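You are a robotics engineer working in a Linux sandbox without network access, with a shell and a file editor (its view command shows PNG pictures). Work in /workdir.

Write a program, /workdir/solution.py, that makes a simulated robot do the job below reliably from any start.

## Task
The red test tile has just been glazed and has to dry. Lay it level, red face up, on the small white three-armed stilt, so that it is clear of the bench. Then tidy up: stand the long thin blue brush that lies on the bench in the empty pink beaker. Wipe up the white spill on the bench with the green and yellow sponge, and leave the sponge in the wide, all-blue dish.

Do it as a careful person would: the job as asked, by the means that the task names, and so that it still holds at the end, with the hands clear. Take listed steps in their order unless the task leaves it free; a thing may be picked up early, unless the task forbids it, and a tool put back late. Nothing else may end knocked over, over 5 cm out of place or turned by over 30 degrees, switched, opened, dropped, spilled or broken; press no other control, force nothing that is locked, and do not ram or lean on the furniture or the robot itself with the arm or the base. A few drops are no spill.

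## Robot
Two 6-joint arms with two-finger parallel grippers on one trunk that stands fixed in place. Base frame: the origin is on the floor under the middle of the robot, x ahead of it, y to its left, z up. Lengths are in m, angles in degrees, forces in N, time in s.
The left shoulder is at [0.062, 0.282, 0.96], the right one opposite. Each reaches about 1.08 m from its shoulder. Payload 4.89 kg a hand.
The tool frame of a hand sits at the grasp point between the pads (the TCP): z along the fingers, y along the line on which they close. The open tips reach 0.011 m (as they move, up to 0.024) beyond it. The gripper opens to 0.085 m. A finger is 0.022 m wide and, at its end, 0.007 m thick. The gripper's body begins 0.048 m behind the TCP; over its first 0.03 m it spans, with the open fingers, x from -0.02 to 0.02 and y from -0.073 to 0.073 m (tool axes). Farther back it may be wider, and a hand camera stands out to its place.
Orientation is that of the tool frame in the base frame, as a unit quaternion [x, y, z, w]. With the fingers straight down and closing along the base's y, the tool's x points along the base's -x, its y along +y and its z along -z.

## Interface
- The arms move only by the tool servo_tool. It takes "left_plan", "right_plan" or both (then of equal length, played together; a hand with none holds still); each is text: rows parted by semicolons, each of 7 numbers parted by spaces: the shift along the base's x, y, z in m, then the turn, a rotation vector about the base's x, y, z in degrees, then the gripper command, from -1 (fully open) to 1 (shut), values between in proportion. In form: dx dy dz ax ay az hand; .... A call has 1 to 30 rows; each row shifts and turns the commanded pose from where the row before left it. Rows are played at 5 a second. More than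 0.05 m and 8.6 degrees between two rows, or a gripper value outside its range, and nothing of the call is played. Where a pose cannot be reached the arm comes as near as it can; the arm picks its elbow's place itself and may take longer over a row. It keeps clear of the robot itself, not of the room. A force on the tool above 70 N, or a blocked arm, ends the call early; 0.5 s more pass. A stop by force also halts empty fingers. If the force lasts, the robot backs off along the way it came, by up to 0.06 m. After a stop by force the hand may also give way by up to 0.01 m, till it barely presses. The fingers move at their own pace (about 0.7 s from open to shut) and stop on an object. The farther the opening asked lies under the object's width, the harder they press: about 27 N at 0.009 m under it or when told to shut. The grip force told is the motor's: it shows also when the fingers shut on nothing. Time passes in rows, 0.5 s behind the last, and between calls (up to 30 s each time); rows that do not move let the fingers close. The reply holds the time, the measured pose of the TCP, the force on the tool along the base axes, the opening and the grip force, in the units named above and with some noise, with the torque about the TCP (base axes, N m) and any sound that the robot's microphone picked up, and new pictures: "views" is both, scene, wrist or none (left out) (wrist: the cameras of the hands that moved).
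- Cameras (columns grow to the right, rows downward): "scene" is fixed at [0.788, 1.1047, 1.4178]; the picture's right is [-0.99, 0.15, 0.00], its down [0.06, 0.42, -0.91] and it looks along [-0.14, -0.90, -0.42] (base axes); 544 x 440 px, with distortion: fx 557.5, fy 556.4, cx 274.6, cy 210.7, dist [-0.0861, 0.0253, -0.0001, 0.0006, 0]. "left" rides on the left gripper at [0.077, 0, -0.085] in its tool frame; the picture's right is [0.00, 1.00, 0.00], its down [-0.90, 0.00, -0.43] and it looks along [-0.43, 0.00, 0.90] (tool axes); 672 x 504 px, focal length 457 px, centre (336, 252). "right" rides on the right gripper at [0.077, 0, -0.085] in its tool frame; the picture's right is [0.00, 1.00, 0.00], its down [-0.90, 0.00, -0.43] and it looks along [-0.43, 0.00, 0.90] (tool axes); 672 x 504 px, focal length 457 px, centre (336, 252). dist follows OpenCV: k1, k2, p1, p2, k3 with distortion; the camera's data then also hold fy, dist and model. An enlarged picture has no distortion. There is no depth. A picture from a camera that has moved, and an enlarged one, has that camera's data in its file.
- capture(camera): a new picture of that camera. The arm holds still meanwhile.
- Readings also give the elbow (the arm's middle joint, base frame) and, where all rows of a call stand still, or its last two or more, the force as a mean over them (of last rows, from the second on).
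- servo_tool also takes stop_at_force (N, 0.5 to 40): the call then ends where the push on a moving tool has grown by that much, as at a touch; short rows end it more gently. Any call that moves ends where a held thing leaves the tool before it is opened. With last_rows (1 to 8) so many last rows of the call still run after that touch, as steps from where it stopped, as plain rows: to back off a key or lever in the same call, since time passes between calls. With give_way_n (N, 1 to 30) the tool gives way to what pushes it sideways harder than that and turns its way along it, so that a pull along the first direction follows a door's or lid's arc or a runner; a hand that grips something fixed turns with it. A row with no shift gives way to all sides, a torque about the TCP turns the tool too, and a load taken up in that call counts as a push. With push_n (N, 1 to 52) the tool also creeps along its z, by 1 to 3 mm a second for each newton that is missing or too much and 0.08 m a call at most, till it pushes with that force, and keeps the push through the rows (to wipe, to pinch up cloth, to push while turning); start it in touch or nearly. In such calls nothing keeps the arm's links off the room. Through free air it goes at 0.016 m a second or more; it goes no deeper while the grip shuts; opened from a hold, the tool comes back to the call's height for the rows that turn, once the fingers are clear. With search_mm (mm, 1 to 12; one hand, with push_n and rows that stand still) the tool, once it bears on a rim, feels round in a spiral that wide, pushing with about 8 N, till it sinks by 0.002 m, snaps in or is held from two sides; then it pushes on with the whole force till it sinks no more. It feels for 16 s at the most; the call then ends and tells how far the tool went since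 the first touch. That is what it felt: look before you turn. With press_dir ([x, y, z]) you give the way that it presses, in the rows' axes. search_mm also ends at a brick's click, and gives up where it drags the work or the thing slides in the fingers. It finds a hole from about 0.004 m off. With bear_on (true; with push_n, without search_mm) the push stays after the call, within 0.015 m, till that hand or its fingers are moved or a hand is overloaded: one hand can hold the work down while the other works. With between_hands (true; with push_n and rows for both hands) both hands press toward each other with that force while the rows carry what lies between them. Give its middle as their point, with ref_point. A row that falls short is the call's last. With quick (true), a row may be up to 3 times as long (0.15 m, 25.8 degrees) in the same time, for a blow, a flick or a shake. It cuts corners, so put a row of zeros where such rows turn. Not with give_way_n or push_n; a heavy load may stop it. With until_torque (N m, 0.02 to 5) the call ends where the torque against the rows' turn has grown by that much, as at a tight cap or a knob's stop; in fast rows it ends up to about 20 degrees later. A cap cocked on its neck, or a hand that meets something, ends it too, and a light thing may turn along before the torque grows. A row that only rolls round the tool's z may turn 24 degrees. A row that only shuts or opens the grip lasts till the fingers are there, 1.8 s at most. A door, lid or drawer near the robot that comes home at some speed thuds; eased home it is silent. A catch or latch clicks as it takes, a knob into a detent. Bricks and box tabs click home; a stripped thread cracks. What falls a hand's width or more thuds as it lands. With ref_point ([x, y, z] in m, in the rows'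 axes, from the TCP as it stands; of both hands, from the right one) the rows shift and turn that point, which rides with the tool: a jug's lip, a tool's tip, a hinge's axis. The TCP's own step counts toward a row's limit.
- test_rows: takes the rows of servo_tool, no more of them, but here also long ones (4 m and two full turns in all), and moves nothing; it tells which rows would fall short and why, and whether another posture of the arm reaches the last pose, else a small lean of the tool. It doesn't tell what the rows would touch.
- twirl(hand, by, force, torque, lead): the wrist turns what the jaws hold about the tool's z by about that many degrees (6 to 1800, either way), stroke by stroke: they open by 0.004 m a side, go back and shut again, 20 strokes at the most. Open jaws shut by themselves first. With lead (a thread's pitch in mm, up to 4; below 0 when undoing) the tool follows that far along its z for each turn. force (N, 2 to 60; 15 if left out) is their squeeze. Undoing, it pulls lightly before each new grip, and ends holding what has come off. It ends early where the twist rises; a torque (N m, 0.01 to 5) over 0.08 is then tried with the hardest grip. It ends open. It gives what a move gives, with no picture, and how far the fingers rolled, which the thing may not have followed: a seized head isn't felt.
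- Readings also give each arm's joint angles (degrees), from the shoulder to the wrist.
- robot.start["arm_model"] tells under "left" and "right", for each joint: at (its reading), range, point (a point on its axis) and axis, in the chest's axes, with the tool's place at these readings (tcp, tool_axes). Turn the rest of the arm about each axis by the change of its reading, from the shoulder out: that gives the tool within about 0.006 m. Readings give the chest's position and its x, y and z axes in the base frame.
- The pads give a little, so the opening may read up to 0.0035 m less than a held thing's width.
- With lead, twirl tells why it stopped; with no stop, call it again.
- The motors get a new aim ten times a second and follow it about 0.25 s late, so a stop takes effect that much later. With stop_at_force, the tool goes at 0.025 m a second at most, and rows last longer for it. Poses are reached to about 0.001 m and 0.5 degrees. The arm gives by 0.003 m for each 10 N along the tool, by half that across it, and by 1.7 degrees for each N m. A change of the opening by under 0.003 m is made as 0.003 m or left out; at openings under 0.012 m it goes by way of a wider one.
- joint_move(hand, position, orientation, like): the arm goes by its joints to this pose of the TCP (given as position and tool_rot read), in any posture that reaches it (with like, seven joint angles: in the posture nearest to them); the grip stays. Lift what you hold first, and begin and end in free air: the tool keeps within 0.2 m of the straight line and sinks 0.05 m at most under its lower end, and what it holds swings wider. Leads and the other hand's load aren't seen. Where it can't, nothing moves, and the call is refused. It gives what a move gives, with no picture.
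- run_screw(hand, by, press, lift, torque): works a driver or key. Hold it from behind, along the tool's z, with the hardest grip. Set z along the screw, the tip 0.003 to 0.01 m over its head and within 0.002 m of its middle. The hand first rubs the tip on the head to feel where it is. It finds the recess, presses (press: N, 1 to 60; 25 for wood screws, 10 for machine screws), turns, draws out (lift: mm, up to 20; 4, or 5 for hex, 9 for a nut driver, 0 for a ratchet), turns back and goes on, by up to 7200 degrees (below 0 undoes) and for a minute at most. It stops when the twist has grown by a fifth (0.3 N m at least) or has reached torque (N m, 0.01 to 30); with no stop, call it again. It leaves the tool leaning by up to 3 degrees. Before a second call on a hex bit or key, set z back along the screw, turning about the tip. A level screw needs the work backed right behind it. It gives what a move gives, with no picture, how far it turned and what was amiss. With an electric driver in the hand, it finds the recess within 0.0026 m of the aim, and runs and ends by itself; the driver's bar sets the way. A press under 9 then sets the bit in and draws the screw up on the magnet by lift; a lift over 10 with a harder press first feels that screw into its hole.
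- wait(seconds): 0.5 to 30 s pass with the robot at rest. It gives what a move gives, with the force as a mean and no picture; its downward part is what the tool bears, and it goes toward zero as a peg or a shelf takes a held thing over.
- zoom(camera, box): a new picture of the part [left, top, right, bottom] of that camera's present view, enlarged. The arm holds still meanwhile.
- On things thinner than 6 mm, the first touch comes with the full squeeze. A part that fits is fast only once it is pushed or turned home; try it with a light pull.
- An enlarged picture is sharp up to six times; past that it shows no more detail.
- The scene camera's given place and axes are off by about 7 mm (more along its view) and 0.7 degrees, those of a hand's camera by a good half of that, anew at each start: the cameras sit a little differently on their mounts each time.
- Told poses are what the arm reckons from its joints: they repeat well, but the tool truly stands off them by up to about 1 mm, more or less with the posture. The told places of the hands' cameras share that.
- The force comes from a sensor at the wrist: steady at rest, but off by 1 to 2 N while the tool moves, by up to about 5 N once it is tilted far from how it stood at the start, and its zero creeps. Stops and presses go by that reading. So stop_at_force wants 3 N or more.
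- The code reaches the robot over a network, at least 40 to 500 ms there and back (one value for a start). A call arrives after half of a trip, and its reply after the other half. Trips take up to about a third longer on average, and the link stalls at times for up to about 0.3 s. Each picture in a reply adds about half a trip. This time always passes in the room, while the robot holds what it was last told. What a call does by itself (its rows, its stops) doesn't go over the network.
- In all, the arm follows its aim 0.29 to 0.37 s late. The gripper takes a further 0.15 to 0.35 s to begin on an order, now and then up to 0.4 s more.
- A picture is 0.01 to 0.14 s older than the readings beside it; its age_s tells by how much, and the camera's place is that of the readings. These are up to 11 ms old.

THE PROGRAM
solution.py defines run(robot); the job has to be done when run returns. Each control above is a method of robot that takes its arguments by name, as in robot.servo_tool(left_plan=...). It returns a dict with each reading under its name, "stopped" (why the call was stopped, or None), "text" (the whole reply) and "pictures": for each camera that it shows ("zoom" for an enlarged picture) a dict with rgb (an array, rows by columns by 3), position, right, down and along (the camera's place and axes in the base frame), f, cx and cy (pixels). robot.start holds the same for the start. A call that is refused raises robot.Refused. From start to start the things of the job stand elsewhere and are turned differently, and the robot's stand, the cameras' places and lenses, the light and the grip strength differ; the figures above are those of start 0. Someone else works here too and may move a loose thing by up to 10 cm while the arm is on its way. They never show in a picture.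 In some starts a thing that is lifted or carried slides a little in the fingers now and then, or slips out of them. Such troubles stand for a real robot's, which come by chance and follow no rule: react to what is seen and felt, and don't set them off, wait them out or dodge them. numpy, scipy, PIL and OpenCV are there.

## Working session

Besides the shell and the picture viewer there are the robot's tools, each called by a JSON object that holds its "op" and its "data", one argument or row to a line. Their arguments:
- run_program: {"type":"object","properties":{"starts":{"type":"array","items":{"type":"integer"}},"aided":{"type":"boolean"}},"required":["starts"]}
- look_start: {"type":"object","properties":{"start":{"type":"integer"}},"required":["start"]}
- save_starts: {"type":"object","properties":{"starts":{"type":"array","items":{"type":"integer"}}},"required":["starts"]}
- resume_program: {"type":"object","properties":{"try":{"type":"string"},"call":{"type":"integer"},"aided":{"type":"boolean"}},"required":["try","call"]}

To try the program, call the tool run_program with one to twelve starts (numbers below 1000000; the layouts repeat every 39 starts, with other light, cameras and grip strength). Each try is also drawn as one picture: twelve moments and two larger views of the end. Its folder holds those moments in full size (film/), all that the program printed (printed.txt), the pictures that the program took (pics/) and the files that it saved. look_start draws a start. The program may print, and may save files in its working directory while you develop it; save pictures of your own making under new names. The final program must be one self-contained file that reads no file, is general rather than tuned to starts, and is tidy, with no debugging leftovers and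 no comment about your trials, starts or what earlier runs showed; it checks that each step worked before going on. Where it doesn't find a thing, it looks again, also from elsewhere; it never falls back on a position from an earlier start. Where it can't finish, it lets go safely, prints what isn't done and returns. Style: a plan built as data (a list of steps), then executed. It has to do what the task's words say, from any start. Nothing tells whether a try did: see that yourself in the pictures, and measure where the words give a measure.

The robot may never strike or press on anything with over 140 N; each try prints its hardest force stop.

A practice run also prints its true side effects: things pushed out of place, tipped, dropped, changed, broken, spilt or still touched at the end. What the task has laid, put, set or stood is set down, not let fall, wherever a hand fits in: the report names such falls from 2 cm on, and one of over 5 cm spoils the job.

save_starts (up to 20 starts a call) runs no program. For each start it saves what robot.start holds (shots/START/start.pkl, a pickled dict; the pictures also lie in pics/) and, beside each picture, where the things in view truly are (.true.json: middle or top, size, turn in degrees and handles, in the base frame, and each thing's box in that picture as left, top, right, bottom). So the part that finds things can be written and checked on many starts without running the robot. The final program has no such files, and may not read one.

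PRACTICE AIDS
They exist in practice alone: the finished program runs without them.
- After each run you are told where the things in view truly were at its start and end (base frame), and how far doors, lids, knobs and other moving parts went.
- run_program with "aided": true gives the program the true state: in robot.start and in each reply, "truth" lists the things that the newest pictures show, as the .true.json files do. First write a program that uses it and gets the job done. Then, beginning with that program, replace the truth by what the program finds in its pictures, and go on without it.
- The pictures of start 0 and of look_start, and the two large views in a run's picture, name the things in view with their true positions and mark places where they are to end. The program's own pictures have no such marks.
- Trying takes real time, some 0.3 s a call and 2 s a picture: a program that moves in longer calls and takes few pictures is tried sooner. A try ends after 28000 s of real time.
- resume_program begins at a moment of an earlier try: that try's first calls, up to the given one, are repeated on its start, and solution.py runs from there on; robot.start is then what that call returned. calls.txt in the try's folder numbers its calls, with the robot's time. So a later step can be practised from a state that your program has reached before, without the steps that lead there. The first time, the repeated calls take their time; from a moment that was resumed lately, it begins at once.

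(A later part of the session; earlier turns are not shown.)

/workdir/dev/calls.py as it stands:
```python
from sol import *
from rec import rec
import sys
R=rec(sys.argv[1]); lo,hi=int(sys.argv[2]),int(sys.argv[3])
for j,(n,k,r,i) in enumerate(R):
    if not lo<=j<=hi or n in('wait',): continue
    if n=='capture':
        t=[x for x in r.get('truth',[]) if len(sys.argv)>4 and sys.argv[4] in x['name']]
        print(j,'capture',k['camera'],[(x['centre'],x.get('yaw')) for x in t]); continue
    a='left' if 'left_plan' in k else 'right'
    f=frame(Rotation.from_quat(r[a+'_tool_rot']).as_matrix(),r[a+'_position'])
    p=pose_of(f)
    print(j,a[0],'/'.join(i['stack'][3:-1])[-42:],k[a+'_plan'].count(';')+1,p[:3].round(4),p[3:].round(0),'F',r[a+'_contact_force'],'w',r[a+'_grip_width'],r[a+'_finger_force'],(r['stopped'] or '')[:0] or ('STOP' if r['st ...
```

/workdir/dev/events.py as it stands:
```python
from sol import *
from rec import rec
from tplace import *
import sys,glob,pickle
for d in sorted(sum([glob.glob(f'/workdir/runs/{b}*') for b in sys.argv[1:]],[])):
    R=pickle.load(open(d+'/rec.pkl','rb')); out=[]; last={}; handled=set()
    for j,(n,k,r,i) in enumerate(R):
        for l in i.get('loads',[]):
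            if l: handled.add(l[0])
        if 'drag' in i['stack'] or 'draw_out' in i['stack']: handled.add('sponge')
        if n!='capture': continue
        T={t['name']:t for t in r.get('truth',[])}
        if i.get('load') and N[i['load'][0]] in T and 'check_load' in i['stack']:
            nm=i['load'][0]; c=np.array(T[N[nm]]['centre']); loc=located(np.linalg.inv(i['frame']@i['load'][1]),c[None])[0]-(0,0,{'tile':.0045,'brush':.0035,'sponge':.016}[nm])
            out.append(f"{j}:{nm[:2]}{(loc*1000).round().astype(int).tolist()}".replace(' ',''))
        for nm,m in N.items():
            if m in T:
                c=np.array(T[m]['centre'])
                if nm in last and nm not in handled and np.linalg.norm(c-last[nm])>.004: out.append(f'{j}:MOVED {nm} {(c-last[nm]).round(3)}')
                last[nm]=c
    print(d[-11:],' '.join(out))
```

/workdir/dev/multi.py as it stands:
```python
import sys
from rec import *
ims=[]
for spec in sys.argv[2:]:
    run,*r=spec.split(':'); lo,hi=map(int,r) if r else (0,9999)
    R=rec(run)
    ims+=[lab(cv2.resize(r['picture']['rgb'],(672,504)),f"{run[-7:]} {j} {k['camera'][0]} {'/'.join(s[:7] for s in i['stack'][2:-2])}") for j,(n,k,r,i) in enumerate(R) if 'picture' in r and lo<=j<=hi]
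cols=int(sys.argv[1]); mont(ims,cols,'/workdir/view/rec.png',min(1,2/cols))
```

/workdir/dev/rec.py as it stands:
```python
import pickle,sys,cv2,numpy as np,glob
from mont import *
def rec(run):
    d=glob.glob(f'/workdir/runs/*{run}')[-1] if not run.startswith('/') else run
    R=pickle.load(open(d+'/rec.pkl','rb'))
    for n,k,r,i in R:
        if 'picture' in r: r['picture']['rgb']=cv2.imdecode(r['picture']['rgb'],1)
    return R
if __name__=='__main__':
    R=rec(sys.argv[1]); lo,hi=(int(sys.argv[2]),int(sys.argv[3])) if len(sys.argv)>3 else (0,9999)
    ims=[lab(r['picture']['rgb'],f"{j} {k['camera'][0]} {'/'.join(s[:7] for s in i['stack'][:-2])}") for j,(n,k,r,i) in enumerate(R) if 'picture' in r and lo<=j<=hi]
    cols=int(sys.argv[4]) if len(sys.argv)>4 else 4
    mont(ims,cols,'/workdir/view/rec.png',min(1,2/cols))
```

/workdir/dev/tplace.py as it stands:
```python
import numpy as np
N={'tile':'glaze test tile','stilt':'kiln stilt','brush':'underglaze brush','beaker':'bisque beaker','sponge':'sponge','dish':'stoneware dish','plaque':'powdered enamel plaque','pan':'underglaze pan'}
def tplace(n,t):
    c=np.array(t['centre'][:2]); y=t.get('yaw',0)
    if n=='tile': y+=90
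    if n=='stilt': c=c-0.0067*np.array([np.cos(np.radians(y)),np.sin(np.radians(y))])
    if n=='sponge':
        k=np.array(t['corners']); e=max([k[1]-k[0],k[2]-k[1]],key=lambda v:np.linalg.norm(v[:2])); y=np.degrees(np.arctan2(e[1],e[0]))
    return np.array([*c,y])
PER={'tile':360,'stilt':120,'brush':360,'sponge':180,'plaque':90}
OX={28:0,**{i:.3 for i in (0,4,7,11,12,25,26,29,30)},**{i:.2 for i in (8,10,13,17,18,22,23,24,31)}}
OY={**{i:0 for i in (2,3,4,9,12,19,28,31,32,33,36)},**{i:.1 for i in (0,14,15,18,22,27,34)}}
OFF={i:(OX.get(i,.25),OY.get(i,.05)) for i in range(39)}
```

View /workdir/view/rec.png

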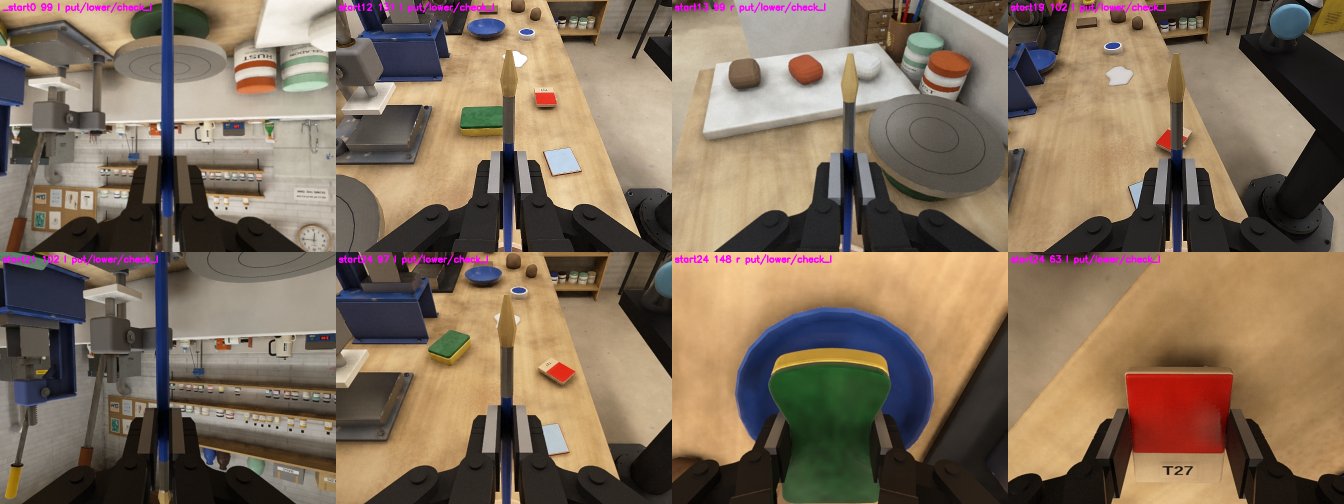

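{"op": "run_program", "data": {
  "starts": [195,201,202,205,211,213,214,222,223,230,232,233],
  "aided": true
}}

```text
start 195: the program ran to its end; ended at 461 s after 211 calls; force stops 0; side effects: none; picture: runs/015_start195/film.png
truly, at the start (base frame, m): glaze test tile middle [0.669, 0.079, 0.884], turned -122.0 degrees; kiln stilt middle [0.834, 0.019, 0.884], turned 128.0 degrees; underglaze brush middle [0.853, 0.349, 0.884], turned -7.0 degrees; bisque beaker middle [0.732, 0.555, 0.932], turned -137.0 degrees; sponge middle [0.947, 0.136, 0.897]; stoneware dish middle [0.89, -0.378, 0.895], turned -172.0 degrees; powdered enamel plaque middle [0.714, 0.28, 0.882], turned -80.0 degrees
truly, at the end (base frame, m): glaze test tile middle [0.839, 0.012, 0.892], turned -120.0 degrees; underglaze brush middle [0.757, 0.55, 0.974], turned -14.0 degrees; bisque beaker middle [0.732, 0.555, 0.932], turned -137.0 degrees; sponge middle [0.888, -0.378, 0.907]; stoneware dish middle [0.89, -0.378, 0.895], turned -172.0 degrees
truly, parts that move: clay extruder ram slides from 0 (shut) to 75 (open) mm: -0 at the start, -0 to -0 on the way, -0 at the end; clay bench stamps drawer slides from 0 (shut) to 317 (open) mm: 0 at the start, 0 to 0 on the way, 0 at the end; clay extruder lever turns from 0 (shut) to 70 (open) degrees: -0 at the start, -0 to -0 on the way, -0 at the end; tile press lever turns from 0 (shut) to 70 (open) degrees: -0 at the start, -0 to -0 on the way, -0 at the end; tile press ram slides from 0 (shut) to 60 (open) mm: -0 at the start, -0 to -0 on the way, -0 at the end; banding wheel top turns from 0 (shut) to 360 (open) degrees: -0 at the start, -0 to -0 on the way, -0 at the end; clay bench sponges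 drawer slides from 0 (shut) to 317 (open) mm: 0 at the start, 0 to 0 on the way, 0 at the end; clay bench cloths drawer slides from 0 (shut) to 317 (open) mm: 0 at the start, 0 to 0 on the way, 0 at the end

start 201: the program ran to its end; ended at 309 s after 172 calls; force stops 0; side effects: none; picture: runs/015_start201/film.png
truly, at the start (base frame, m): glaze test tile middle [0.646, -0.005, 0.884], turned -108.0 degrees; kiln stilt middle [0.773, 0.15, 0.884], turned -58.0 degrees; underglaze brush middle [0.869, 0.083, 0.884], turned 85.0 degrees; bisque beaker middle [0.77, 0.503, 0.932], turned -98.0 degrees; sponge middle [0.969, 0.009, 0.896]; stoneware dish middle [0.887, -0.28, 0.895], turned -164.0 degrees; powdered enamel plaque middle [0.697, 0.23, 0.882], turned -80.0 degrees
truly, at the end (base frame, m): glaze test tile middle [0.769, 0.155, 0.892], turned -136.0 degrees; underglaze brush middle [0.79, 0.519, 0.973], turned 36.0 degrees; bisque beaker middle [0.77, 0.503, 0.932], turned -98.0 degrees; sponge middle [0.886, -0.282, 0.907]; stoneware dish middle [0.887, -0.28, 0.895], turned -164.0 degrees; clay slug middle [0.63, -0.5, 0.902], turned -90.0 degrees
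truly, parts that move: clay extruder ram slides from 0 (shut) to 75 (open) mm: -0 at the start, -0 to -0 on the way, -0 at the end; clay extruder lever turns from 0 (shut) to 70 (open) degrees: -0 at the start, -0 to -0 on the way, -0 at the end; clay bench stamps drawer slides from 0 (shut) to 317 (open) mm: 0 at the start, 0 to 0 on the way, 0 at the end; tile press lever turns from 0 (shut) to 70 (open) degrees: -0 at the start, -0 to -0 on the way, -0 at the end; tile press ram slides from 0 (shut) to 60 (open) mm: -0 at the start, -0 to -0 on the way, -0 at the end; banding wheel top turns from 0 (shut) to 360 (open) degrees: -0 at the start, -0 to -0 on the way, -0 at the end

start 202: the program ran to its end; ended at 471 s after 256 calls; force stops 0; side effects: none; picture: runs/015_start202/film.png
truly, at the start (base frame, m): glaze test tile middle [0.825, -0.012, 0.884], turned -108.0 degrees; kiln stilt middle [0.623, 0.041, 0.884], turned 67.0 degrees; underglaze brush middle [0.86, 0.189, 0.884], turned -120.0 degrees; bisque beaker middle [0.918, 0.481, 0.932], turned -67.0 degrees; sponge middle [1.025, 0.009, 0.896]; stoneware dish middle [0.849, -0.458, 0.895], turned 11.0 degrees
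truly, at the end (base frame, m): glaze test tile middle [0.621, 0.032, 0.892], turned -90.0 degrees; kiln stilt middle [0.623, 0.041, 0.884], turned 67.0 degrees; underglaze brush middle [0.927, 0.505, 0.972], turned 70.0 degrees; bisque beaker middle [0.918, 0.481, 0.932], turned -67.0 degrees; sponge middle [0.85, -0.461, 0.907]; stoneware dish middle [0.849, -0.458, 0.895], turned 11.0 degrees
truly, parts that move: clay extruder ram slides from 0 (shut) to 75 (open) mm: -0 at the start, -0 to -0 on the way, -0 at the end; clay bench stamps drawer slides from 0 (shut) to 317 (open) mm: 0 at the start, 0 to 0 on the way, 0 at the end; clay extruder lever turns from 0 (shut) to 70 (open) degrees: -0 at the start, -0 to -0 on the way, -0 at the end; tile press lever turns from 0 (shut) to 70 (open) degrees: -0 at the start, -0 to -0 on the way, -0 at the end; tile press ram slides from 0 (shut) to 60 (open) mm: -0 at the start, -0 to -0 on the way, -0 at the end; pug mill lid turns from 0 (shut) to 100 (open) degrees: -0 at the start, -0 to -0 on the way, -0 at the end; clay bench cloths drawer slides from 0 (shut) to 317 (open) mm: 0 at the start, 0 to 0 on the way, 0 at the end; banding wheel top turns from 0 (shut) to 360 (open) degrees: -0 at the start, -0 to -0 on the way, -0 at the end

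start 205: the program ran to its end; ended at 783 s after 476 calls; force stops 0; side effects: clay sponge was laid on the spill, not wiped over it; picture: runs/015_start205/film.png
truly, at the start (base frame, m): glaze test tile middle [0.588, 0.113, 0.884], turned -89.0 degrees; kiln stilt middle [0.651, 0.292, 0.884], turned -162.0 degrees; underglaze brush middle [0.775, 0.265, 0.884], turned -57.0 degrees; bisque beaker middle [0.544, 0.515, 0.932], turned 60.0 degrees; sponge middle [0.842, 0.111, 0.896]; stoneware dish middle [0.791, -0.391, 0.895], turned -129.0 degrees; powdered enamel plaque middle [0.58, 0.256, 0.882], turned -80.0 degrees
truly, at the end (base frame, m): glaze test tile middle [0.657, 0.294, 0.892], turned -165.0 degrees; kiln stilt middle [0.651, 0.292, 0.884], turned -162.0 degrees; underglaze brush middle [0.559, 0.495, 0.973], turned -46.0 degrees; bisque beaker middle [0.544, 0.515, 0.932], turned 60.0 degrees; sponge middle [0.842, 0.111, 0.896]; stoneware dish middle [0.791, -0.391, 0.895], turned -129.0 degrees; clay slug middle [0.58, -0.5, 0.902], turned -90.0 degrees
truly, parts that move: clay extruder ram slides from 0 (shut) to 75 (open) mm: -0 at the start, -0 to -0 on the way, -0 at the end; tile press lever turns from 0 (shut) to 70 (open) degrees: -0 at the start, -0 to -0 on the way, -0 at the end; clay bench stamps drawer slides from 0 (shut) to 317 (open) mm: 0 at the start, 0 to 0 on the way, 0 at the end; tile press ram slides from 0 (shut) to 60 (open) mm: -0 at the start, -0 to -0 on the way, -0 at the end; pug mill lid turns from 0 (shut) to 100 (open) degrees: -0 at the start, -0 to -0 on the way, -0 at the end; banding wheel top turns from 0 (shut) to 360 (open) degrees: -0 at the start, -0 to -0 on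 the way, -0 at the end; clay bench sponges drawer slides from 0 (shut) to 317 (open) mm: 0 at the start, 0 to 0 on the way, 0 at the end; clay bench cloths drawer slides from 0 (shut) to 317 (open) mm: 0 at the start, 0 to 0 on the way, 0 at the end

start 211: the program ran to its end; ended at 1607 s after 781 calls; force stops 0; side effects: clay sponge tipped; clay sponge was laid on the spill, not wiped over it; picture: runs/015_start211/film.png
truly, at the start (base frame, m): glaze test tile middle [0.663, -0.057, 0.884], turned -42.0 degrees; kiln stilt middle [0.868, 0.28, 0.884], turned 51.0 degrees; underglaze brush middle [0.844, 0.138, 0.884], turned -63.0 degrees; bisque beaker middle [0.798, 0.426, 0.932], turned -1.0 degrees; sponge middle [0.895, -0.034, 0.896]; stoneware dish middle [0.846, -0.36, 0.895], turned -151.0 degrees; powdered enamel plaque middle [0.671, 0.23, 0.882], turned -80.0 degrees
truly, at the end (base frame, m): glaze test tile middle [0.863, 0.275, 0.892], turned -45.0 degrees; underglaze brush middle [0.796, 0.4, 0.972], turned -94.0 degrees; bisque beaker middle [0.798, 0.426, 0.932], turned -1.0 degrees; sponge middle [0.837, -0.06, 0.896]; stoneware dish middle [0.846, -0.36, 0.895], turned -151.0 degrees; clay slug middle [0.63, -0.5, 0.902], turned -90.0 degrees
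truly, parts that move: clay extruder ram slides from 0 (shut) to 75 (open) mm: -0 at the start, -0 to -0 on the way, -0 at the end; clay extruder lever turns from 0 (shut) to 70 (open) degrees: -0 at the start, -0 to -0 on the way, -0 at the end; clay bench stamps drawer slides from 0 (shut) to 317 (open) mm: 0 at the start, 0 to 0 on the way, 0 at the end; tile press lever turns from 0 (shut) to 70 (open) degrees: -0 at the start, -0 to -0 on the way, -0 at the end; tile press ram slides from 0 (shut) to 60 (open) mm: -0 at the start, -0 to -0 on the way, -0 at the end; pug mill lid turns from 0 (shut) to 100 (open) degrees: -0 at the start, -0 to -0 on the way, -0 at the end; banding wheel top turns from 0 (shut) to 360 (open) degrees: -0 at the start, -0 to -0 on the way, -0 at the end; clay bench sponges drawer slides from 0 (shut) to 317 (open) mm: 0 at the start, 0 to 0 on the way, 0 at the end

start 213: the program ran to its end; ended at 386 s after 207 calls; force stops 0; side effects: none; picture: runs/015_start213/film.png
truly, at the start (base frame, m): glaze test tile middle [0.624, 0.006, 0.884], turned 135.0 degrees; kiln stilt middle [0.544, 0.201, 0.884], turned 30.0 degrees; underglaze brush middle [0.764, 0.17, 0.884], turned 123.0 degrees; bisque beaker middle [0.616, 0.498, 0.932], turned 90.0 degrees; sponge middle [0.93, 0.055, 0.896]; stoneware dish middle [0.8, -0.34, 0.895], turned -7.0 degrees; powdered enamel plaque middle [0.616, 0.28, 0.882], turned -80.0 degrees; underglaze pan middle [0.646, -0.28, 0.89], turned -90.0 degrees; clay slug middle [0.58, -0.45, 0.902], turned -90.0 degrees
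truly, at the end (base frame, m): glaze test tile middle [0.537, 0.199, 0.892], turned 135.0 degrees; underglaze brush middle [0.597, 0.516, 0.973], turned 144.0 degrees; bisque beaker middle [0.616, 0.498, 0.932], turned 90.0 degrees; sponge middle [0.8, -0.338, 0.907]; stoneware dish middle [0.8, -0.34, 0.895], turned -7.0 degrees; clay slug middle [0.58, -0.45, 0.902], turned -90.0 degrees; clay scrap middle [0.65, -0.55, 0.907], turned -90.0 degrees
truly, parts that move: clay extruder ram slides from 0 (shut) to 75 (open) mm: -0 at the start, -0 to -0 on the way, -0 at the end; clay extruder lever turns from 0 (shut) to 70 (open) degrees: -0 at the start, -0 to -0 on the way, -0 at the end; tile press lever turns from 0 (shut) to 70 (open) degrees: -0 at the start, -0 to -0 on the way, -0 at the end; clay bench stamps drawer slides from 0 (shut) to 317 (open) mm: 0 at the start, 0 to 0 on the way, 0 at the end; tile press ram slides from 0 (shut) to 60 (open) mm: -0 at the start, -0 to -0 on the way, -0 at the end; pug mill lid turns from 0 (shut) to 100 (open) degrees: -0 at the start, -0 to -0 on the way, -0 at the end; banding wheel top turns from 0 (shut) to 360 (open) degrees: -0 at the start, -0 to -0 on the way, -0 at the end; clay bench cloths drawer slides from 0 (shut) to 317 (open) mm: 0 at the start, 0 to 0 on the way, 0 at the end

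start 214: the program ran to its end; ended at 1426 s after 747 calls; force stops 0; side effects: clay sponge tipped; clay sponge was laid on the spill, not wiped over it; picture: runs/015_start214/film.png
truly, at the start (base frame, m): glaze test tile middle [0.844, -0.068, 0.884], turned -43.0 degrees; kiln stilt middle [0.625, 0.063, 0.884], turned -120.0 degrees; underglaze brush middle [0.921, 0.219, 0.884], turned -162.0 degrees; bisque beaker middle [0.694, 0.349, 0.932], turned 19.0 degrees; sponge middle [1.038, -0.044, 0.896]; stoneware dish middle [0.98, -0.326, 0.895], turned -176.0 degrees
truly, at the end (base frame, m): glaze test tile middle [0.628, 0.07, 0.892], turned -30.0 degrees; underglaze brush middle [0.682, 0.325, 0.974], turned -105.0 degrees; bisque beaker middle [0.694, 0.349, 0.932], turned 19.0 degrees; sponge middle [0.819, -0.127, 0.896]; stoneware dish middle [0.98, -0.326, 0.895], turned -176.0 degrees; clay slug middle [0.63, -0.55, 0.902], turned -90.0 degrees
truly, parts that move: clay extruder ram slides from 0 (shut) to 75 (open) mm: -0 at the start, -0 to -0 on the way, -0 at the end; clay extruder lever turns from 0 (shut) to 70 (open) degrees: -0 at the start, -0 to -0 on the way, -0 at the end; clay bench stamps drawer slides from 0 (shut) to 317 (open) mm: 0 at the start, 0 to 0 on the way, 0 at the end; tile press lever turns from 0 (shut) to 70 (open) degrees: -0 at the start, -0 to -0 on the way, -0 at the end; tile press ram slides from 0 (shut) to 60 (open) mm: -0 at the start, -0 to -0 on the way, -0 at the end; pug mill lid turns from 0 (shut) to 100 (open) degrees: -0 at the start, -0 to -0 on the way, -0 at the end; clay bench cloths drawer slides from 0 (shut) to 317 (open) mm: 0 at the start, 0 to 0 on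 the way, 0 at the end; banding wheel top turns from 0 (shut) to 360 (open) degrees: -0 at the start, -0 to -0 on the way, -0 at the end

start 222: the program ran to its end; ended at 397 s after 206 calls; force stops 0; side effects: clay sponge was laid on the spill, not wiped over it; picture: runs/015_start222/film.png
truly, at the start (base frame, m): glaze test tile middle [0.659, 0.106, 0.884], turned 66.0 degrees; kiln stilt middle [0.806, 0.301, 0.884], turned -178.0 degrees; underglaze brush middle [0.916, 0.269, 0.884], turned 75.0 degrees; bisque beaker middle [0.727, 0.402, 0.932], turned 58.0 degrees; sponge middle [1.027, 0.073, 0.896]; stoneware dish middle [0.834, -0.326, 0.895], turned -89.0 degrees; powdered enamel plaque middle [0.689, 0.28, 0.882], turned -80.0 degrees
truly, at the end (base frame, m): glaze test tile middle [0.813, 0.3, 0.892], turned 90.0 degrees; kiln stilt middle [0.806, 0.301, 0.884], turned -178.0 degrees; underglaze brush middle [0.733, 0.376, 0.974], turned -89.0 degrees; bisque beaker middle [0.727, 0.402, 0.932], turned 58.0 degrees; sponge middle [1.027, 0.073, 0.896]; stoneware dish middle [0.834, -0.326, 0.895], turned -89.0 degrees; clay slug middle [0.63, -0.45, 0.902], turned -90.0 degrees
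truly, parts that move: clay extruder ram slides from 0 (shut) to 75 (open) mm: -0 at the start, -0 to -0 on the way, -0 at the end; clay bench stamps drawer slides from 0 (shut) to 317 (open) mm: 0 at the start, 0 to 0 on the way, 0 at the end; tile press lever turns from 0 (shut) to 70 (open) degrees: -0 at the start, -0 to -0 on the way, -0 at the end; tile press ram slides from 0 (shut) to 60 (open) mm: -0 at the start, -0 to -0 on the way, -0 at the end; clay extruder lever turns from 0 (shut) to 70 (open) degrees: -0 at the start, -0 to -0 on the way, -0 at the end; banding wheel top turns from 0 (shut) to 360 (open) degrees: -0 at the start, -0 to -0 on the way, -0 at the end; clay bench cloths drawer slides from 0 (shut) to 317 (open) mm: 0 at the start, 0 to 0 on the way, 0 at the end; clay bench sponges drawer slides from 0 (shut) to 317 (open) mm: 0 at the start, 0 to 0 on the way, 0 at the end

start 223: the program ran to its end; ended at 1268 s after 680 calls; force stops 0; side effects: clay sponge tipped; clay sponge was laid on the spill, not wiped over it; picture: runs/015_start223/film.png
truly, at the start (base frame, m): glaze test tile middle [0.415, -0.012, 0.884], turned -159.0 degrees; kiln stilt middle [0.344, 0.071, 0.884], turned 77.0 degrees; underglaze brush middle [0.548, 0.124, 0.884], turned 69.0 degrees; bisque beaker middle [0.452, 0.448, 0.932], turned 86.0 degrees; sponge middle [0.852, -0.023, 0.896]; stoneware dish middle [0.62, -0.34, 0.895], turned 5.0 degrees; tile press lever middle [0.743, 0.058, 1.233], turned to -0.0 degrees (shut 0.0, open 70.0); powdered enamel plaque middle [0.45, 0.18, 0.882], turned -80.0 degrees; tile press ram middle [0.765, 0.1, 1.009], slid to -0.0 (shut 0.0, open 0.06); clay extruder lever middle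 [0.751, -0.222, 1.328], turned to -0.0 degrees (shut 0.0, open 70.0); clay extruder ram middle [0.76, -0.18, 1.156], slid to -0.0 (shut 0.0, open 0.075)
truly, at the end (base frame, m): glaze test tile middle [0.342, 0.063, 0.892], turned 150.0 degrees; underglaze brush middle [0.452, 0.474, 0.972], turned 89.0 degrees; bisque beaker middle [0.452, 0.448, 0.932], turned 86.0 degrees; sponge middle [0.694, -0.061, 0.913]; stoneware dish middle [0.62, -0.34, 0.895], turned 5.0 degrees; clay slug middle [0.38, -0.55, 0.902], turned -90.0 degrees; underglaze pan middle [0.48, -0.38, 0.89], turned -90.0 degrees; clay scrap middle [0.45, -0.65, 0.907], turned -90.0 degrees; stoneware clay lump middle [0.45, 0.7, 0.934]; terracotta clay lump middle [0.6, 0.68, 0.934]
truly, parts that move: tile press lever turns from 0 (shut) to 70 (open) degrees: -0 at the start, -0 to -0 on the way, -0 at the end; tile press ram slides from 0 (shut) to 60 (open) mm: -0 at the start, -0 to -0 on the way, -0 at the end; clay extruder lever turns from 0 (shut) to 70 (open) degrees: -0 at the start, -0 to -0 on the way, -0 at the end; clay extruder ram slides from 0 (shut) to 75 (open) mm: -0 at the start, -0 to -0 on the way, -0 at the end; pug mill lid turns from 0 (shut) to 100 (open) degrees: -0 at the start, -0 to -0 on the way, -0 at the end; banding wheel top turns from 0 (shut) to 360 (open) degrees: -0 at the start, -0 to -0 on the way, -0 at the end; clay bench cloths drawer slides from 0 (shut) to 317 (open) mm: 0 at the start, 0 to 0 on the way, 0 at the end; clay bench tools drawer slides from 0 (shut) to 317 (open) mm: 0 at the start, 0 to 0 on the way, 0 at the end

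start 230: the program ran to its end; ended at 405 s after 218 calls; force stops 0; side effects: none; picture: runs/015_start230/film.png
truly, at the start (base frame, m): glaze test tile middle [0.683, 0.038, 0.884], turned 51.0 degrees; kiln stilt middle [0.57, 0.184, 0.884], turned 91.0 degrees; underglaze brush middle [0.873, 0.029, 0.884], turned -25.0 degrees; bisque beaker middle [0.765, 0.478, 0.932], turned 25.0 degrees; sponge middle [0.9, 0.158, 0.896]; stoneware dish middle [0.787, -0.425, 0.895], turned 5.0 degrees; underglaze pan middle [0.66, -0.313, 0.89], turned -90.0 degrees; powdered enamel plaque middle [0.63, 0.247, 0.882], turned -80.0 degrees
truly, at the end (base frame, m): glaze test tile middle [0.569, 0.178, 0.892], turned 45.0 degrees; underglaze brush middle [0.79, 0.469, 0.973], turned -16.0 degrees; bisque beaker middle [0.765, 0.478, 0.932], turned 25.0 degrees; sponge middle [0.787, -0.423, 0.907]; stoneware dish middle [0.787, -0.425, 0.895], turned 5.0 degrees; clay slug middle [0.63, -0.5, 0.902], turned -90.0 degrees
truly, parts that move: clay extruder ram slides from 0 (shut) to 75 (open) mm: -0 at the start, -0 to -0 on the way, -0 at the end; clay extruder lever turns from 0 (shut) to 70 (open) degrees: -0 at the start, -0 to -0 on the way, -0 at the end; clay bench stamps drawer slides from 0 (shut) to 317 (open) mm: 0 at the start, 0 to 0 on the way, 0 at the end; tile press lever turns from 0 (shut) to 70 (open) degrees: -0 at the start, -0 to -0 on the way, -0 at the end; tile press ram slides from 0 (shut) to 60 (open) mm: -0 at the start, -0 to -0 on the way, -0 at the end; pug mill lid turns from 0 (shut) to 100 (open) degrees: -0 at the start, -0 to -0 on the way, -0 at the end; banding wheel top turns from 0 (shut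) to 360 (open) degrees: -0 at the start, -0 to -0 on the way, -0 at the end; clay bench cloths drawer slides from 0 (shut) to 317 (open) mm: 0 at the start, 0 to 0 on the way, 0 at the end

start 232: the program ran to its end; ended at 525 s after 277 calls; force stops 0; side effects: none; picture: runs/015_start232/film.png
truly, at the start (base frame, m): glaze test tile middle [0.765, 0.159, 0.884], turned -113.0 degrees; kiln stilt middle [0.696, 0.067, 0.884], turned 89.0 degrees; underglaze brush middle [0.856, 0.001, 0.884], turned -78.0 degrees; bisque beaker middle [0.669, 0.331, 0.932], turned 33.0 degrees; sponge middle [1.031, 0.015, 0.896]; stoneware dish middle [0.754, -0.456, 0.895], turned -81.0 degrees
truly, at the end (base frame, m): glaze test tile middle [0.697, 0.057, 0.892], turned -120.0 degrees; kiln stilt middle [0.696, 0.067, 0.884], turned 89.0 degrees; underglaze brush middle [0.692, 0.341, 0.974], turned 17.0 degrees; bisque beaker middle [0.669, 0.331, 0.932], turned 33.0 degrees; sponge middle [0.756, -0.457, 0.907]; stoneware dish middle [0.754, -0.456, 0.895], turned -81.0 degrees; clay slug middle [0.63, -0.5, 0.902], turned -90.0 degrees
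truly, parts that move: clay extruder ram slides from 0 (shut) to 75 (open) mm: -0 at the start, -0 to -0 on the way, -0 at the end; clay extruder lever turns from 0 (shut) to 70 (open) degrees: -0 at the start, -0 to -0 on the way, -0 at the end; clay bench stamps drawer slides from 0 (shut) to 317 (open) mm: 0 at the start, 0 to 0 on the way, 0 at the end; tile press lever turns from 0 (shut) to 70 (open) degrees: -0 at the start, -0 to -0 on the way, -0 at the end; tile press ram slides from 0 (shut) to 60 (open) mm: -0 at the start, -0 to -0 on the way, -0 at the end; pug mill lid turns from 0 (shut) to 100 (open) degrees: -0 at the start, -0 to -0 on the way, -0 at the end; banding wheel top turns from 0 (shut) to 360 (open) degrees: -0 at the start, -0 to -0 on the way, -0 at the end; clay bench cloths drawer slides from 0 (shut) to 317 (open) mm: 0 at the start, 0 to 0 on the way, 0 at the end

start 233: the program ran to its end; ended at 305 s after 184 calls; force stops 0; side effects: none; picture: runs/015_start233/film.png
truly, at the start (base frame, m): glaze test tile middle [0.588, 0.078, 0.884], turned 142.0 degrees; kiln stilt middle [0.749, 0.192, 0.884], turned -125.0 degrees; underglaze brush middle [0.867, 0.34, 0.884], turned -123.0 degrees; bisque beaker middle [0.736, 0.325, 0.932], turned -24.0 degrees; sponge middle [0.973, 0.008, 0.896]; stoneware dish middle [0.85, -0.455, 0.895], turned -180.0 degrees
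truly, at the end (base frame, m): glaze test tile middle [0.754, 0.199, 0.892], turned -165.0 degrees; underglaze brush middle [0.727, 0.3, 0.973], turned -118.0 degrees; bisque beaker middle [0.736, 0.325, 0.932], turned -23.0 degrees; sponge middle [0.848, -0.452, 0.907]; stoneware dish middle [0.85, -0.455, 0.895], turned 180.0 degrees; clay slug middle [0.63, -0.5, 0.902], turned -90.0 degrees
truly, parts that move: clay extruder ram slides from 0 (shut) to 75 (open) mm: -0 at the start, -0 to -0 on the way, -0 at the end; clay extruder lever turns from 0 (shut) to 70 (open) degrees: -0 at the start, -0 to -0 on the way, -0 at the end; tile press lever turns from 0 (shut) to 70 (open) degrees: -0 at the start, -0 to -0 on the way, -0 at the end; clay bench stamps drawer slides from 0 (shut) to 317 (open) mm: 0 at the start, 0 to 0 on the way, 0 at the end; tile press ram slides from 0 (shut) to 60 (open) mm: -0 at the start, -0 to -0 on the way, -0 at the end; pug mill lid turns from 0 (shut) to 100 (open) degrees: -0 at the start, -0 to -0 on the way, -0 at the end; banding wheel top turns from 0 (shut) to 360 (open) degrees: -0 at the start, -0 to -0 on the way, -0 at the end; clay bench sponges drawer slides from 0 (shut) to 317 (open) mm: 0 at the start, 0 to 0 on the way, 0 at the end
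```

```bash
cd /workdir/dev; python events.py 015; for s in 205 211 214 222 223; do echo == $s; grep -v "locate\|felt\|load\|lower\|level\|blue\|stain" ../runs/015_start$s/log.txt | cut -c1-150 | head -12; done
```

```text
15_start195 58:ti[2,0,0] 64:ti[2,0,0] 95:br[0,-1,0] 101:br[-1,-1,1] 173:sp[-3,-1,-5] 178:sp[-3,0,-6] 200:sp[-2,0,-5]
15_start201 59:ti[0,0,-1] 65:ti[1,0,0] 92:br[-2,0,0] 98:br[-1,-1,1] 138:sp[0,0,-4] 142:sp[0,1,-3] 161:sp[0,1,-4]
15_start202 82:ti[5,1,0] 107:ti[5,0,0] 113:ti[5,0,-5] 161:br[-2,0,0] 184:br[0,-1,0] 190:br[1,1,-2] 219:sp[7,0,-4] 223:sp[7,0,-4] 245:sp[7,0,-3]
15_start205 48:MOVED tile [-0.002 -0.1    0.   ] 65:ti[0,-1,0] 71:ti[0,-1,0] 97:br[-1,-1,0] 104:br[-2,-1,0]
15_start211 61:ti[0,0,0] 85:ti[0,0,0] 91:ti[1,0,-4] 118:br[2,-1,0] 125:br[1,-1,-1]
15_start213 51:MOVED tile [-0.068  0.06   0.   ] 67:ti[1,0,0] 73:ti[0,0,0] 101:br[2,1,0] 107:br[2,1,0] 145:sp[-1,0,-4] 149:sp[-1,-1,-4] 170:sp[-1,0,-5] 174:sp[-1,-1,-5] 196:sp[-1,0,-6]
15_start214 62:ti[3,0,1] 68:ti[3,0,0] 96:br[1,1,0] 103:br[0,0,0]
15_start222 58:ti[-2,1,0] 64:ti[-2,1,0] 91:br[2,0,0] 98:br[2,0,0]
15_start223 58:ti[-2,0,-1] 81:ti[-2,0,0] 107:ti[0,-2,0] 129:ti[0,-2,0] 135:ti[1,-2,0] 161:br[-4,2,1] 167:br[-5,1,0]
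15_start230 58:ti[1,0,0] 64:ti[1,0,0] 96:br[-4,0,0] 100:br[-3,1,-2] 121:br[0,0,1] 127:br[-1,0,1] 181:sp[-3,-1,-6] 185:sp[-3,0,-5] 207:sp[-3,-1,-6]
15_start232 58:ti[2,0,0] 64:ti[1,-1,0] 92:br[-1,-1,0] 98:br[-1,-1,0] 240:sp[0,1,-5] 244:sp[0,0,-5] 266:sp[0,0,-4]
15_start233 59:ti[-2,0,0] 65:ti[-2,1,0] 94:br[0,0,0] 101:br[1,0,-3] 150:sp[3,0,-5] 154:sp[3,0,-5] 173:sp[2,0,-6]
== 205
[161] Trouble: no good grip on the sponge was found.
[205] Trouble: no good grip on the sponge was found.
[249] Trouble: no good grip on the sponge was found.
[293] Trouble: no good grip on the sponge was found.
[297] Not done: wipe up the spill.
[339] Trouble: no good grip on the sponge was found.
[383] Trouble: no good grip on the sponge was found.
[427] Trouble: no good grip on the sponge was found.
[471] Trouble: no good grip on the sponge was found.
[475] Not done: leave the sponge in the dish.
[476] calls 476 pics 142 real 1940 cpu 34 clock [783.3]
== 211
[63] STOPPED stopped in row 8 (left hand): the held thing left the tool; the commanded pose is now the measured one ['carry_out', 'attempt', 'put', 'v
[63] Trouble: the left hand did not get to its pose (stopped in row 8 (left hand): the held thing left the tool; the commanded pose is now the measure
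[155] STOPPED stopped in row 19 (left hand): the held thing left the tool; the commanded pose is now the measured one ['carry_out', 'attempt', 'wipe',
[169] Trouble: the sponge is no longer where it was.
[254] Trouble: the sponge can't be found.
[342] Trouble: the sponge can't be found.
[429] Trouble: the sponge can't be found.
[433] Not done: wipe up the spill.
[517] Trouble: the sponge can't be found.
[604] Trouble: the sponge can't be found.
[689] Trouble: the sponge can't be found.
[776] Trouble: the sponge can't be found.
== 214
[142] STOPPED stopped in row 4 (right hand): the held thing left the tool; the commanded pose is now the measured one ['carry_out', 'attempt', 'wipe',
[156] Trouble: the sponge is no longer where it was.
[238] Trouble: the left hand did not get to its pose (it fell short).
[322] Trouble: the left hand did not get to its pose (it fell short).
[405] Trouble: the left hand did not get to its pose (it fell short).
[409] Not done: wipe up the spill.
[490] Trouble: the left hand did not get to its pose (it fell short).
[574] Trouble: the left hand did not get to its pose (it fell short).
[658] Trouble: the left hand did not get to its pose (it fell short).
[741] Trouble: the left hand did not get to its pose (it fell short).
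[745] Not done: leave the sponge in the dish.
[747] calls 747 pics 190 real 3177 cpu 39 clock [1426.0]
== 222
[121] Trouble: the sponge is out of reach.
[139] Trouble: the sponge is out of reach.
[149] Trouble: the sponge is out of reach.
[159] Trouble: the sponge is out of reach.
[163] Not done: wipe up the spill.
[171] Trouble: the sponge is out of reach.
[181] Trouble: the sponge is out of reach.
[191] Trouble: the sponge is out of reach.
[201] Trouble: the sponge is out of reach.
[205] Not done: leave the sponge in the dish.
[206] calls 206 pics 45 real 1066 cpu 21 clock [396.8]
== 223
[60] STOPPED stopped in row 4 (right hand): the held thing left the tool; the commanded pose is now the measured one ['carry_out', 'attempt', 'put', '
[60] Trouble: the right hand did not get to its pose (stopped in row 4 (right hand): the held thing left the tool; the commanded pose is now the measu
[86] Trouble: the right hand did not get to its pose (stopped in row 5 (right hand): the held thing left the tool; the commanded pose is now the measu
[109] STOPPED stopped in row 4 (right hand): the held thing left the tool; the commanded pose is now the measured one ['carry_out', 'attempt', 'put', 
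[109] Trouble: the right hand did not get to its pose (stopped in row 4 (right hand): the held thing left the tool; the commanded pose is now the meas
[207] STOPPED stopped in row 21 (left hand): the held thing left the tool; the commanded pose is now the measured one ['carry_out', 'attempt', 'wipe',
[228] STOPPED stopped in row 19 (left hand): the held thing left the tool; the commanded pose is now the measured one ['carry_out', 'attempt', 'wipe',
[244] Trouble: the sponge is no longer where it was.
[307] Trouble: the sponge is no longer where it was.
[368] Trouble: the sponge is no longer where it was.
[428] Trouble: the sponge is no longer where it was.
[432] Not done: wipe up the spill.
```

```bash
cd /workdir/dev; python calls.py 015_start211 148 162 sponge; python calls.py 015_start214 136 148 sponge; python calls.py 015_start223 200 236 sponge;  grep "locate sponge" ../runs/015_start205/log.txt | head -8; python multi.py 4 015_start211:146:165 015_start214:130:152 015_start223:195:236
```

```text
149 capture left [([0.895, -0.034, 0.896], None)]
150 r _closer/draw_out/travel/park/go/move/glide 1 [ 0.3802 -0.4708  1.2499] [-0. -0. -0.] F [-0.2, 0.3, -0.8] w 0.0853 0.0 
151 l bring_closer/draw_out/travel/go/move/glide 3 [ 0.893  -0.0068  0.9503] [ 67. -15. -12.] F [-0.5, 0.8, 1.1] w 0.0853 0.1 
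152 l hold/bring_closer/draw_out/touch/glide 11 [ 0.8964 -0.0216  0.9115] [ 67. -15. -12.] F [-0.2, 0.8, 1.0] w 0.0853 0.2 
153 l hold/bring_closer/draw_out/set_opening 3 [ 0.8966 -0.0211  0.9165] [ 67. -15. -12.] F [-0.3, 1.5, 8.0] w 0.0203 22.9 
154 l hold/bring_closer/draw_out/glide 30 [ 0.7893 -0.0217  0.9095] [ 67. -15. -12.] F [0.1, 0.7, 0.6] w 0.0157 0.0 STOP
155 l hold/bring_closer/draw_out/set_opening 3 [ 0.7894 -0.0218  0.9099] [ 67. -15. -12.] F [0.2, 1.2, 0.8] w 0.0853 0.0 
156 l hold/bring_closer/draw_out/move/glide 6 [ 0.7857 -0.0087  0.9494] [ 67. -15. -12.] F [-0.3, 0.2, 1.1] w 0.0853 0.0 
157 l check/look_at/view_of/travel/go/move/glide 6 [0.7867 0.007  1.0526] [ 90. -25.   0.] F [0.0, -0.2, 0.5] w 0.0853 0.0 
159 capture left [([0.837, -0.06, 0.896], None)]
160 l echeck/locate/view_of/travel/go/move/glide 14 [ 0.6758 -0.0921  1.0636] [30. 20. -0.] F [0.0, 1.2, 0.4] w 0.0853 0.0 
162 capture left [([0.837, -0.06, 0.896], None)]
136 capture right [([1.038, -0.044, 0.896], None)]
137 r bring_closer/draw_out/travel/go/move/glide 3 [ 0.9877 -0.039   0.9545] [-27.  38.  18.] F [-3.2, 1.7, 1.3] w 0.0853 0.1 
138 r hold/bring_closer/draw_out/touch/glide 14 [ 1.0228 -0.0413  0.9133] [-27.  38.  18.] F [-3.6, 1.3, 1.5] w 0.0853 0.0 
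139 r hold/bring_closer/draw_out/set_opening 3 [ 1.0226 -0.0411  0.917 ] [-26.  38.  18.] F [-5.2, 0.5, 7.0] w 0.0191 15.8 
140 r hold/bring_closer/draw_out/glide 30 [ 0.8428 -0.0411  0.9112] [-27.  37.  18.] F [-2.0, 1.7, 3.4] w 0.0165 1.2 
141 r hold/bring_closer/draw_out/glide 17 [ 0.8206 -0.0413  0.9114] [-27.  37.  18.] F [-3.3, 1.8, 1.4] w 0.0159 0.0 STOP
142 r hold/bring_closer/draw_out/set_opening 3 [ 0.8207 -0.0414  0.9116] [-27.  37.  18.] F [-3.1, 1.5, 1.4] w 0.0853 0.0 
143 r hold/bring_closer/draw_out/move/glide 7 [ 0.7857 -0.0381  0.9511] [-27.  37.  18.] F [-3.4, 1.5, 0.9] w 0.0853 0.0 
144 r check/look_at/view_of/travel/go/move/glide 20 [ 0.8115 -0.0781  1.0631] [-120.  -10.   -0.] F [-0.1, 0.3, -0.3] w 0.0853 0.1 
146 capture right [([0.819, -0.127, 0.896], None)]
147 r echeck/locate/view_of/travel/go/move/glide 15 [0.7223 0.0266 1.0635] [-30.  20.  -0.] F [-1.9, 0.9, 0.6] w 0.0853 0.1 
201 capture left [([0.852, -0.023, 0.896], None)]
202 l bring_closer/draw_out/travel/go/move/glide 4 [ 0.6926 -0.0396  1.0365] [-35.  33.  12.] F [-0.3, 1.3, 0.6] w 0.0851 0.1 
203 l bring_closer/draw_out/travel/go/move/glide 5 [ 0.7869 -0.0398  0.9543] [-14.  45.  18.] F [-1.0, 1.2, 0.8] w 0.0851 0.0 
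204 l hold/bring_closer/draw_out/touch/glide 16 [ 0.8296 -0.036   0.9119] [-14.  45.  18.] F [-0.9, 1.1, 1.1] w 0.0851 0.0 
205 l hold/bring_closer/draw_out/set_opening 3 [ 0.8294 -0.0369  0.9157] [-15.  45.  18.] F [-2.5, 1.5, 7.6] w 0.0203 13.7 
206 l hold/bring_closer/draw_out/glide 30 [ 0.7077 -0.0364  0.9101] [-14.  45.  18.] F [-0.3, 1.4, 0.9] w 0.015 0.0 STOP
207 l hold/bring_closer/draw_out/set_opening 3 [ 0.7079 -0.0362  0.9103] [-14.  45.  18.] F [-0.5, 1.6, 0.6] w 0.0851 0.1 
208 l hold/bring_closer/draw_out/move/glide 8 [ 0.664  -0.0391  0.9502] [-14.  45.  18.] F [-0.3, 1.1, 0.7] w 0.0851 0.1 
209 l check/look_at/view_of/travel/go/move/glide 8 [ 0.6868 -0.0179  1.0628] [-0. 20. -0.] F [0.2, 0.5, 0.4] w 0.0851 0.1 
211 capture left [([0.795, -0.061, 0.899], None)]
212 l check/look_at/view_of/travel/go/move/glide 2 [ 0.7124 -0.0581  1.1145] [-0. 20.  0.] F [-0.4, 0.9, 0.0] w 0.0851 0.0 
214 capture left [([0.795, -0.061, 0.899], None)]
215 l /look_at/view_of/travel/park/go/move/glide 16 [0.3804 0.4694 1.2504] [-0.  0.  0.] F [0.1, -0.1, 0.2] w 0.0851 0.0 
216 r check/look_at/view_of/travel/go/move/glide 11 [ 0.6437 -0.3749  1.0505] [-60. -25.  -0.] F [0.5, 0.3, 0.8] w 0.0847 0.0 
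218 capture right [([0.795, -0.061, 0.899], None)]
219 r rom_near/view_of/travel/park/go/move/glide 11 [ 0.3795 -0.4698  1.2505] [-0.  0.  0.] F [0.3, 0.0, -0.3] w 0.0847 0.0 
220 l iew_from_near/view_of/travel/go/move/glide 12 [0.5264 0.0907 1.0157] [-78.   7.  10.] F [-0.2, 0.6, 0.2] w 0.0851 0.0 
221 l iew_from_near/view_of/travel/go/move/glide 7 [ 0.7571 -0.0544  1.003 ] [-67.   7.  18.] F [-0.3, 0.4, 0.0] w 0.0851 0.1 
223 capture left [([0.795, -0.061, 0.899], None)]
224 l bring_closer/draw_out/travel/go/move/glide 5 [ 0.7533 -0.038   0.955 ] [-48.  23.  18.] F [-0.5, 0.7, 1.1] w 0.0851 0.0 
225 l hold/bring_closer/draw_out/touch/glide 12 [ 0.7741 -0.0433  0.9137] [-48.  23.  18.] F [-0.1, 0.8, 0.8] w 0.0851 0.1 
226 l hold/bring_closer/draw_out/set_opening 3 [ 0.7741 -0.0435  0.9171] [-48.  23.  18.] F [-3.2, -0.1, 5.7] w 0.0199 12.3 
227 l hold/bring_closer/draw_out/glide 30 [ 0.6686 -0.0232  0.9129] [-48.  22.  18.] F [0.0, 0.5, 0.4] w 0.0157 0.1 STOP
228 l hold/bring_closer/draw_out/set_opening 3 [ 0.6685 -0.023   0.9127] [-48.  22.  18.] F [0.0, 0.7, 0.4] w 0.0851 0.0 
229 l hold/bring_closer/draw_out/move/glide 6 [ 0.6472 -0.0192  0.9531] [-48.  22.  18.] F [-0.2, 0.5, 0.3] w 0.0851 0.1 
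230 l check/look_at/view_of/travel/go/move/glide 21 [ 0.6218 -0.078   1.0475] [-150.  -25.   -0.] F [-0.5, 0.9, 0.2] w 0.0851 0.1 
232 capture left [([0.694, -0.061, 0.913], None)]
233 l echeck/locate/view_of/travel/go/move/glide 27 [ 0.5487 -0.0316  1.0667] [-0. 35.  0.] F [-0.2, 0.9, 0.3] w 0.0851 0.1 
235 capture left [([0.694, -0.061, 0.913], None)]
236 l k/locate/view_of/travel/park/go/move/glide 15 [0.3804 0.4705 1.2496] [-0.  0. -0.] F [0.0, 0.1, 0.7] w 0.0851 0.0 
[122] locate sponge 1 [2.0e-04 3.8e-03 7.5e-01]
[128] locate sponge 1 [ 3.0e-04 -1.5e-03  7.5e-01]
[134] locate sponge 1 [-1.0e-04  1.5e-03 -2.5e-01]
[140] locate sponge 1 [ 0.     -0.0022 -0.5   ]
[146] locate sponge 1 [-0.      0.0019 -0.25  ]
[152] locate sponge 1 [0. 0. 0.]
[158] locate sponge 1 [-0.0002  0.      0.    ]
[166] locate sponge 1 [ 0.     -0.0003 -0.25  ]
```

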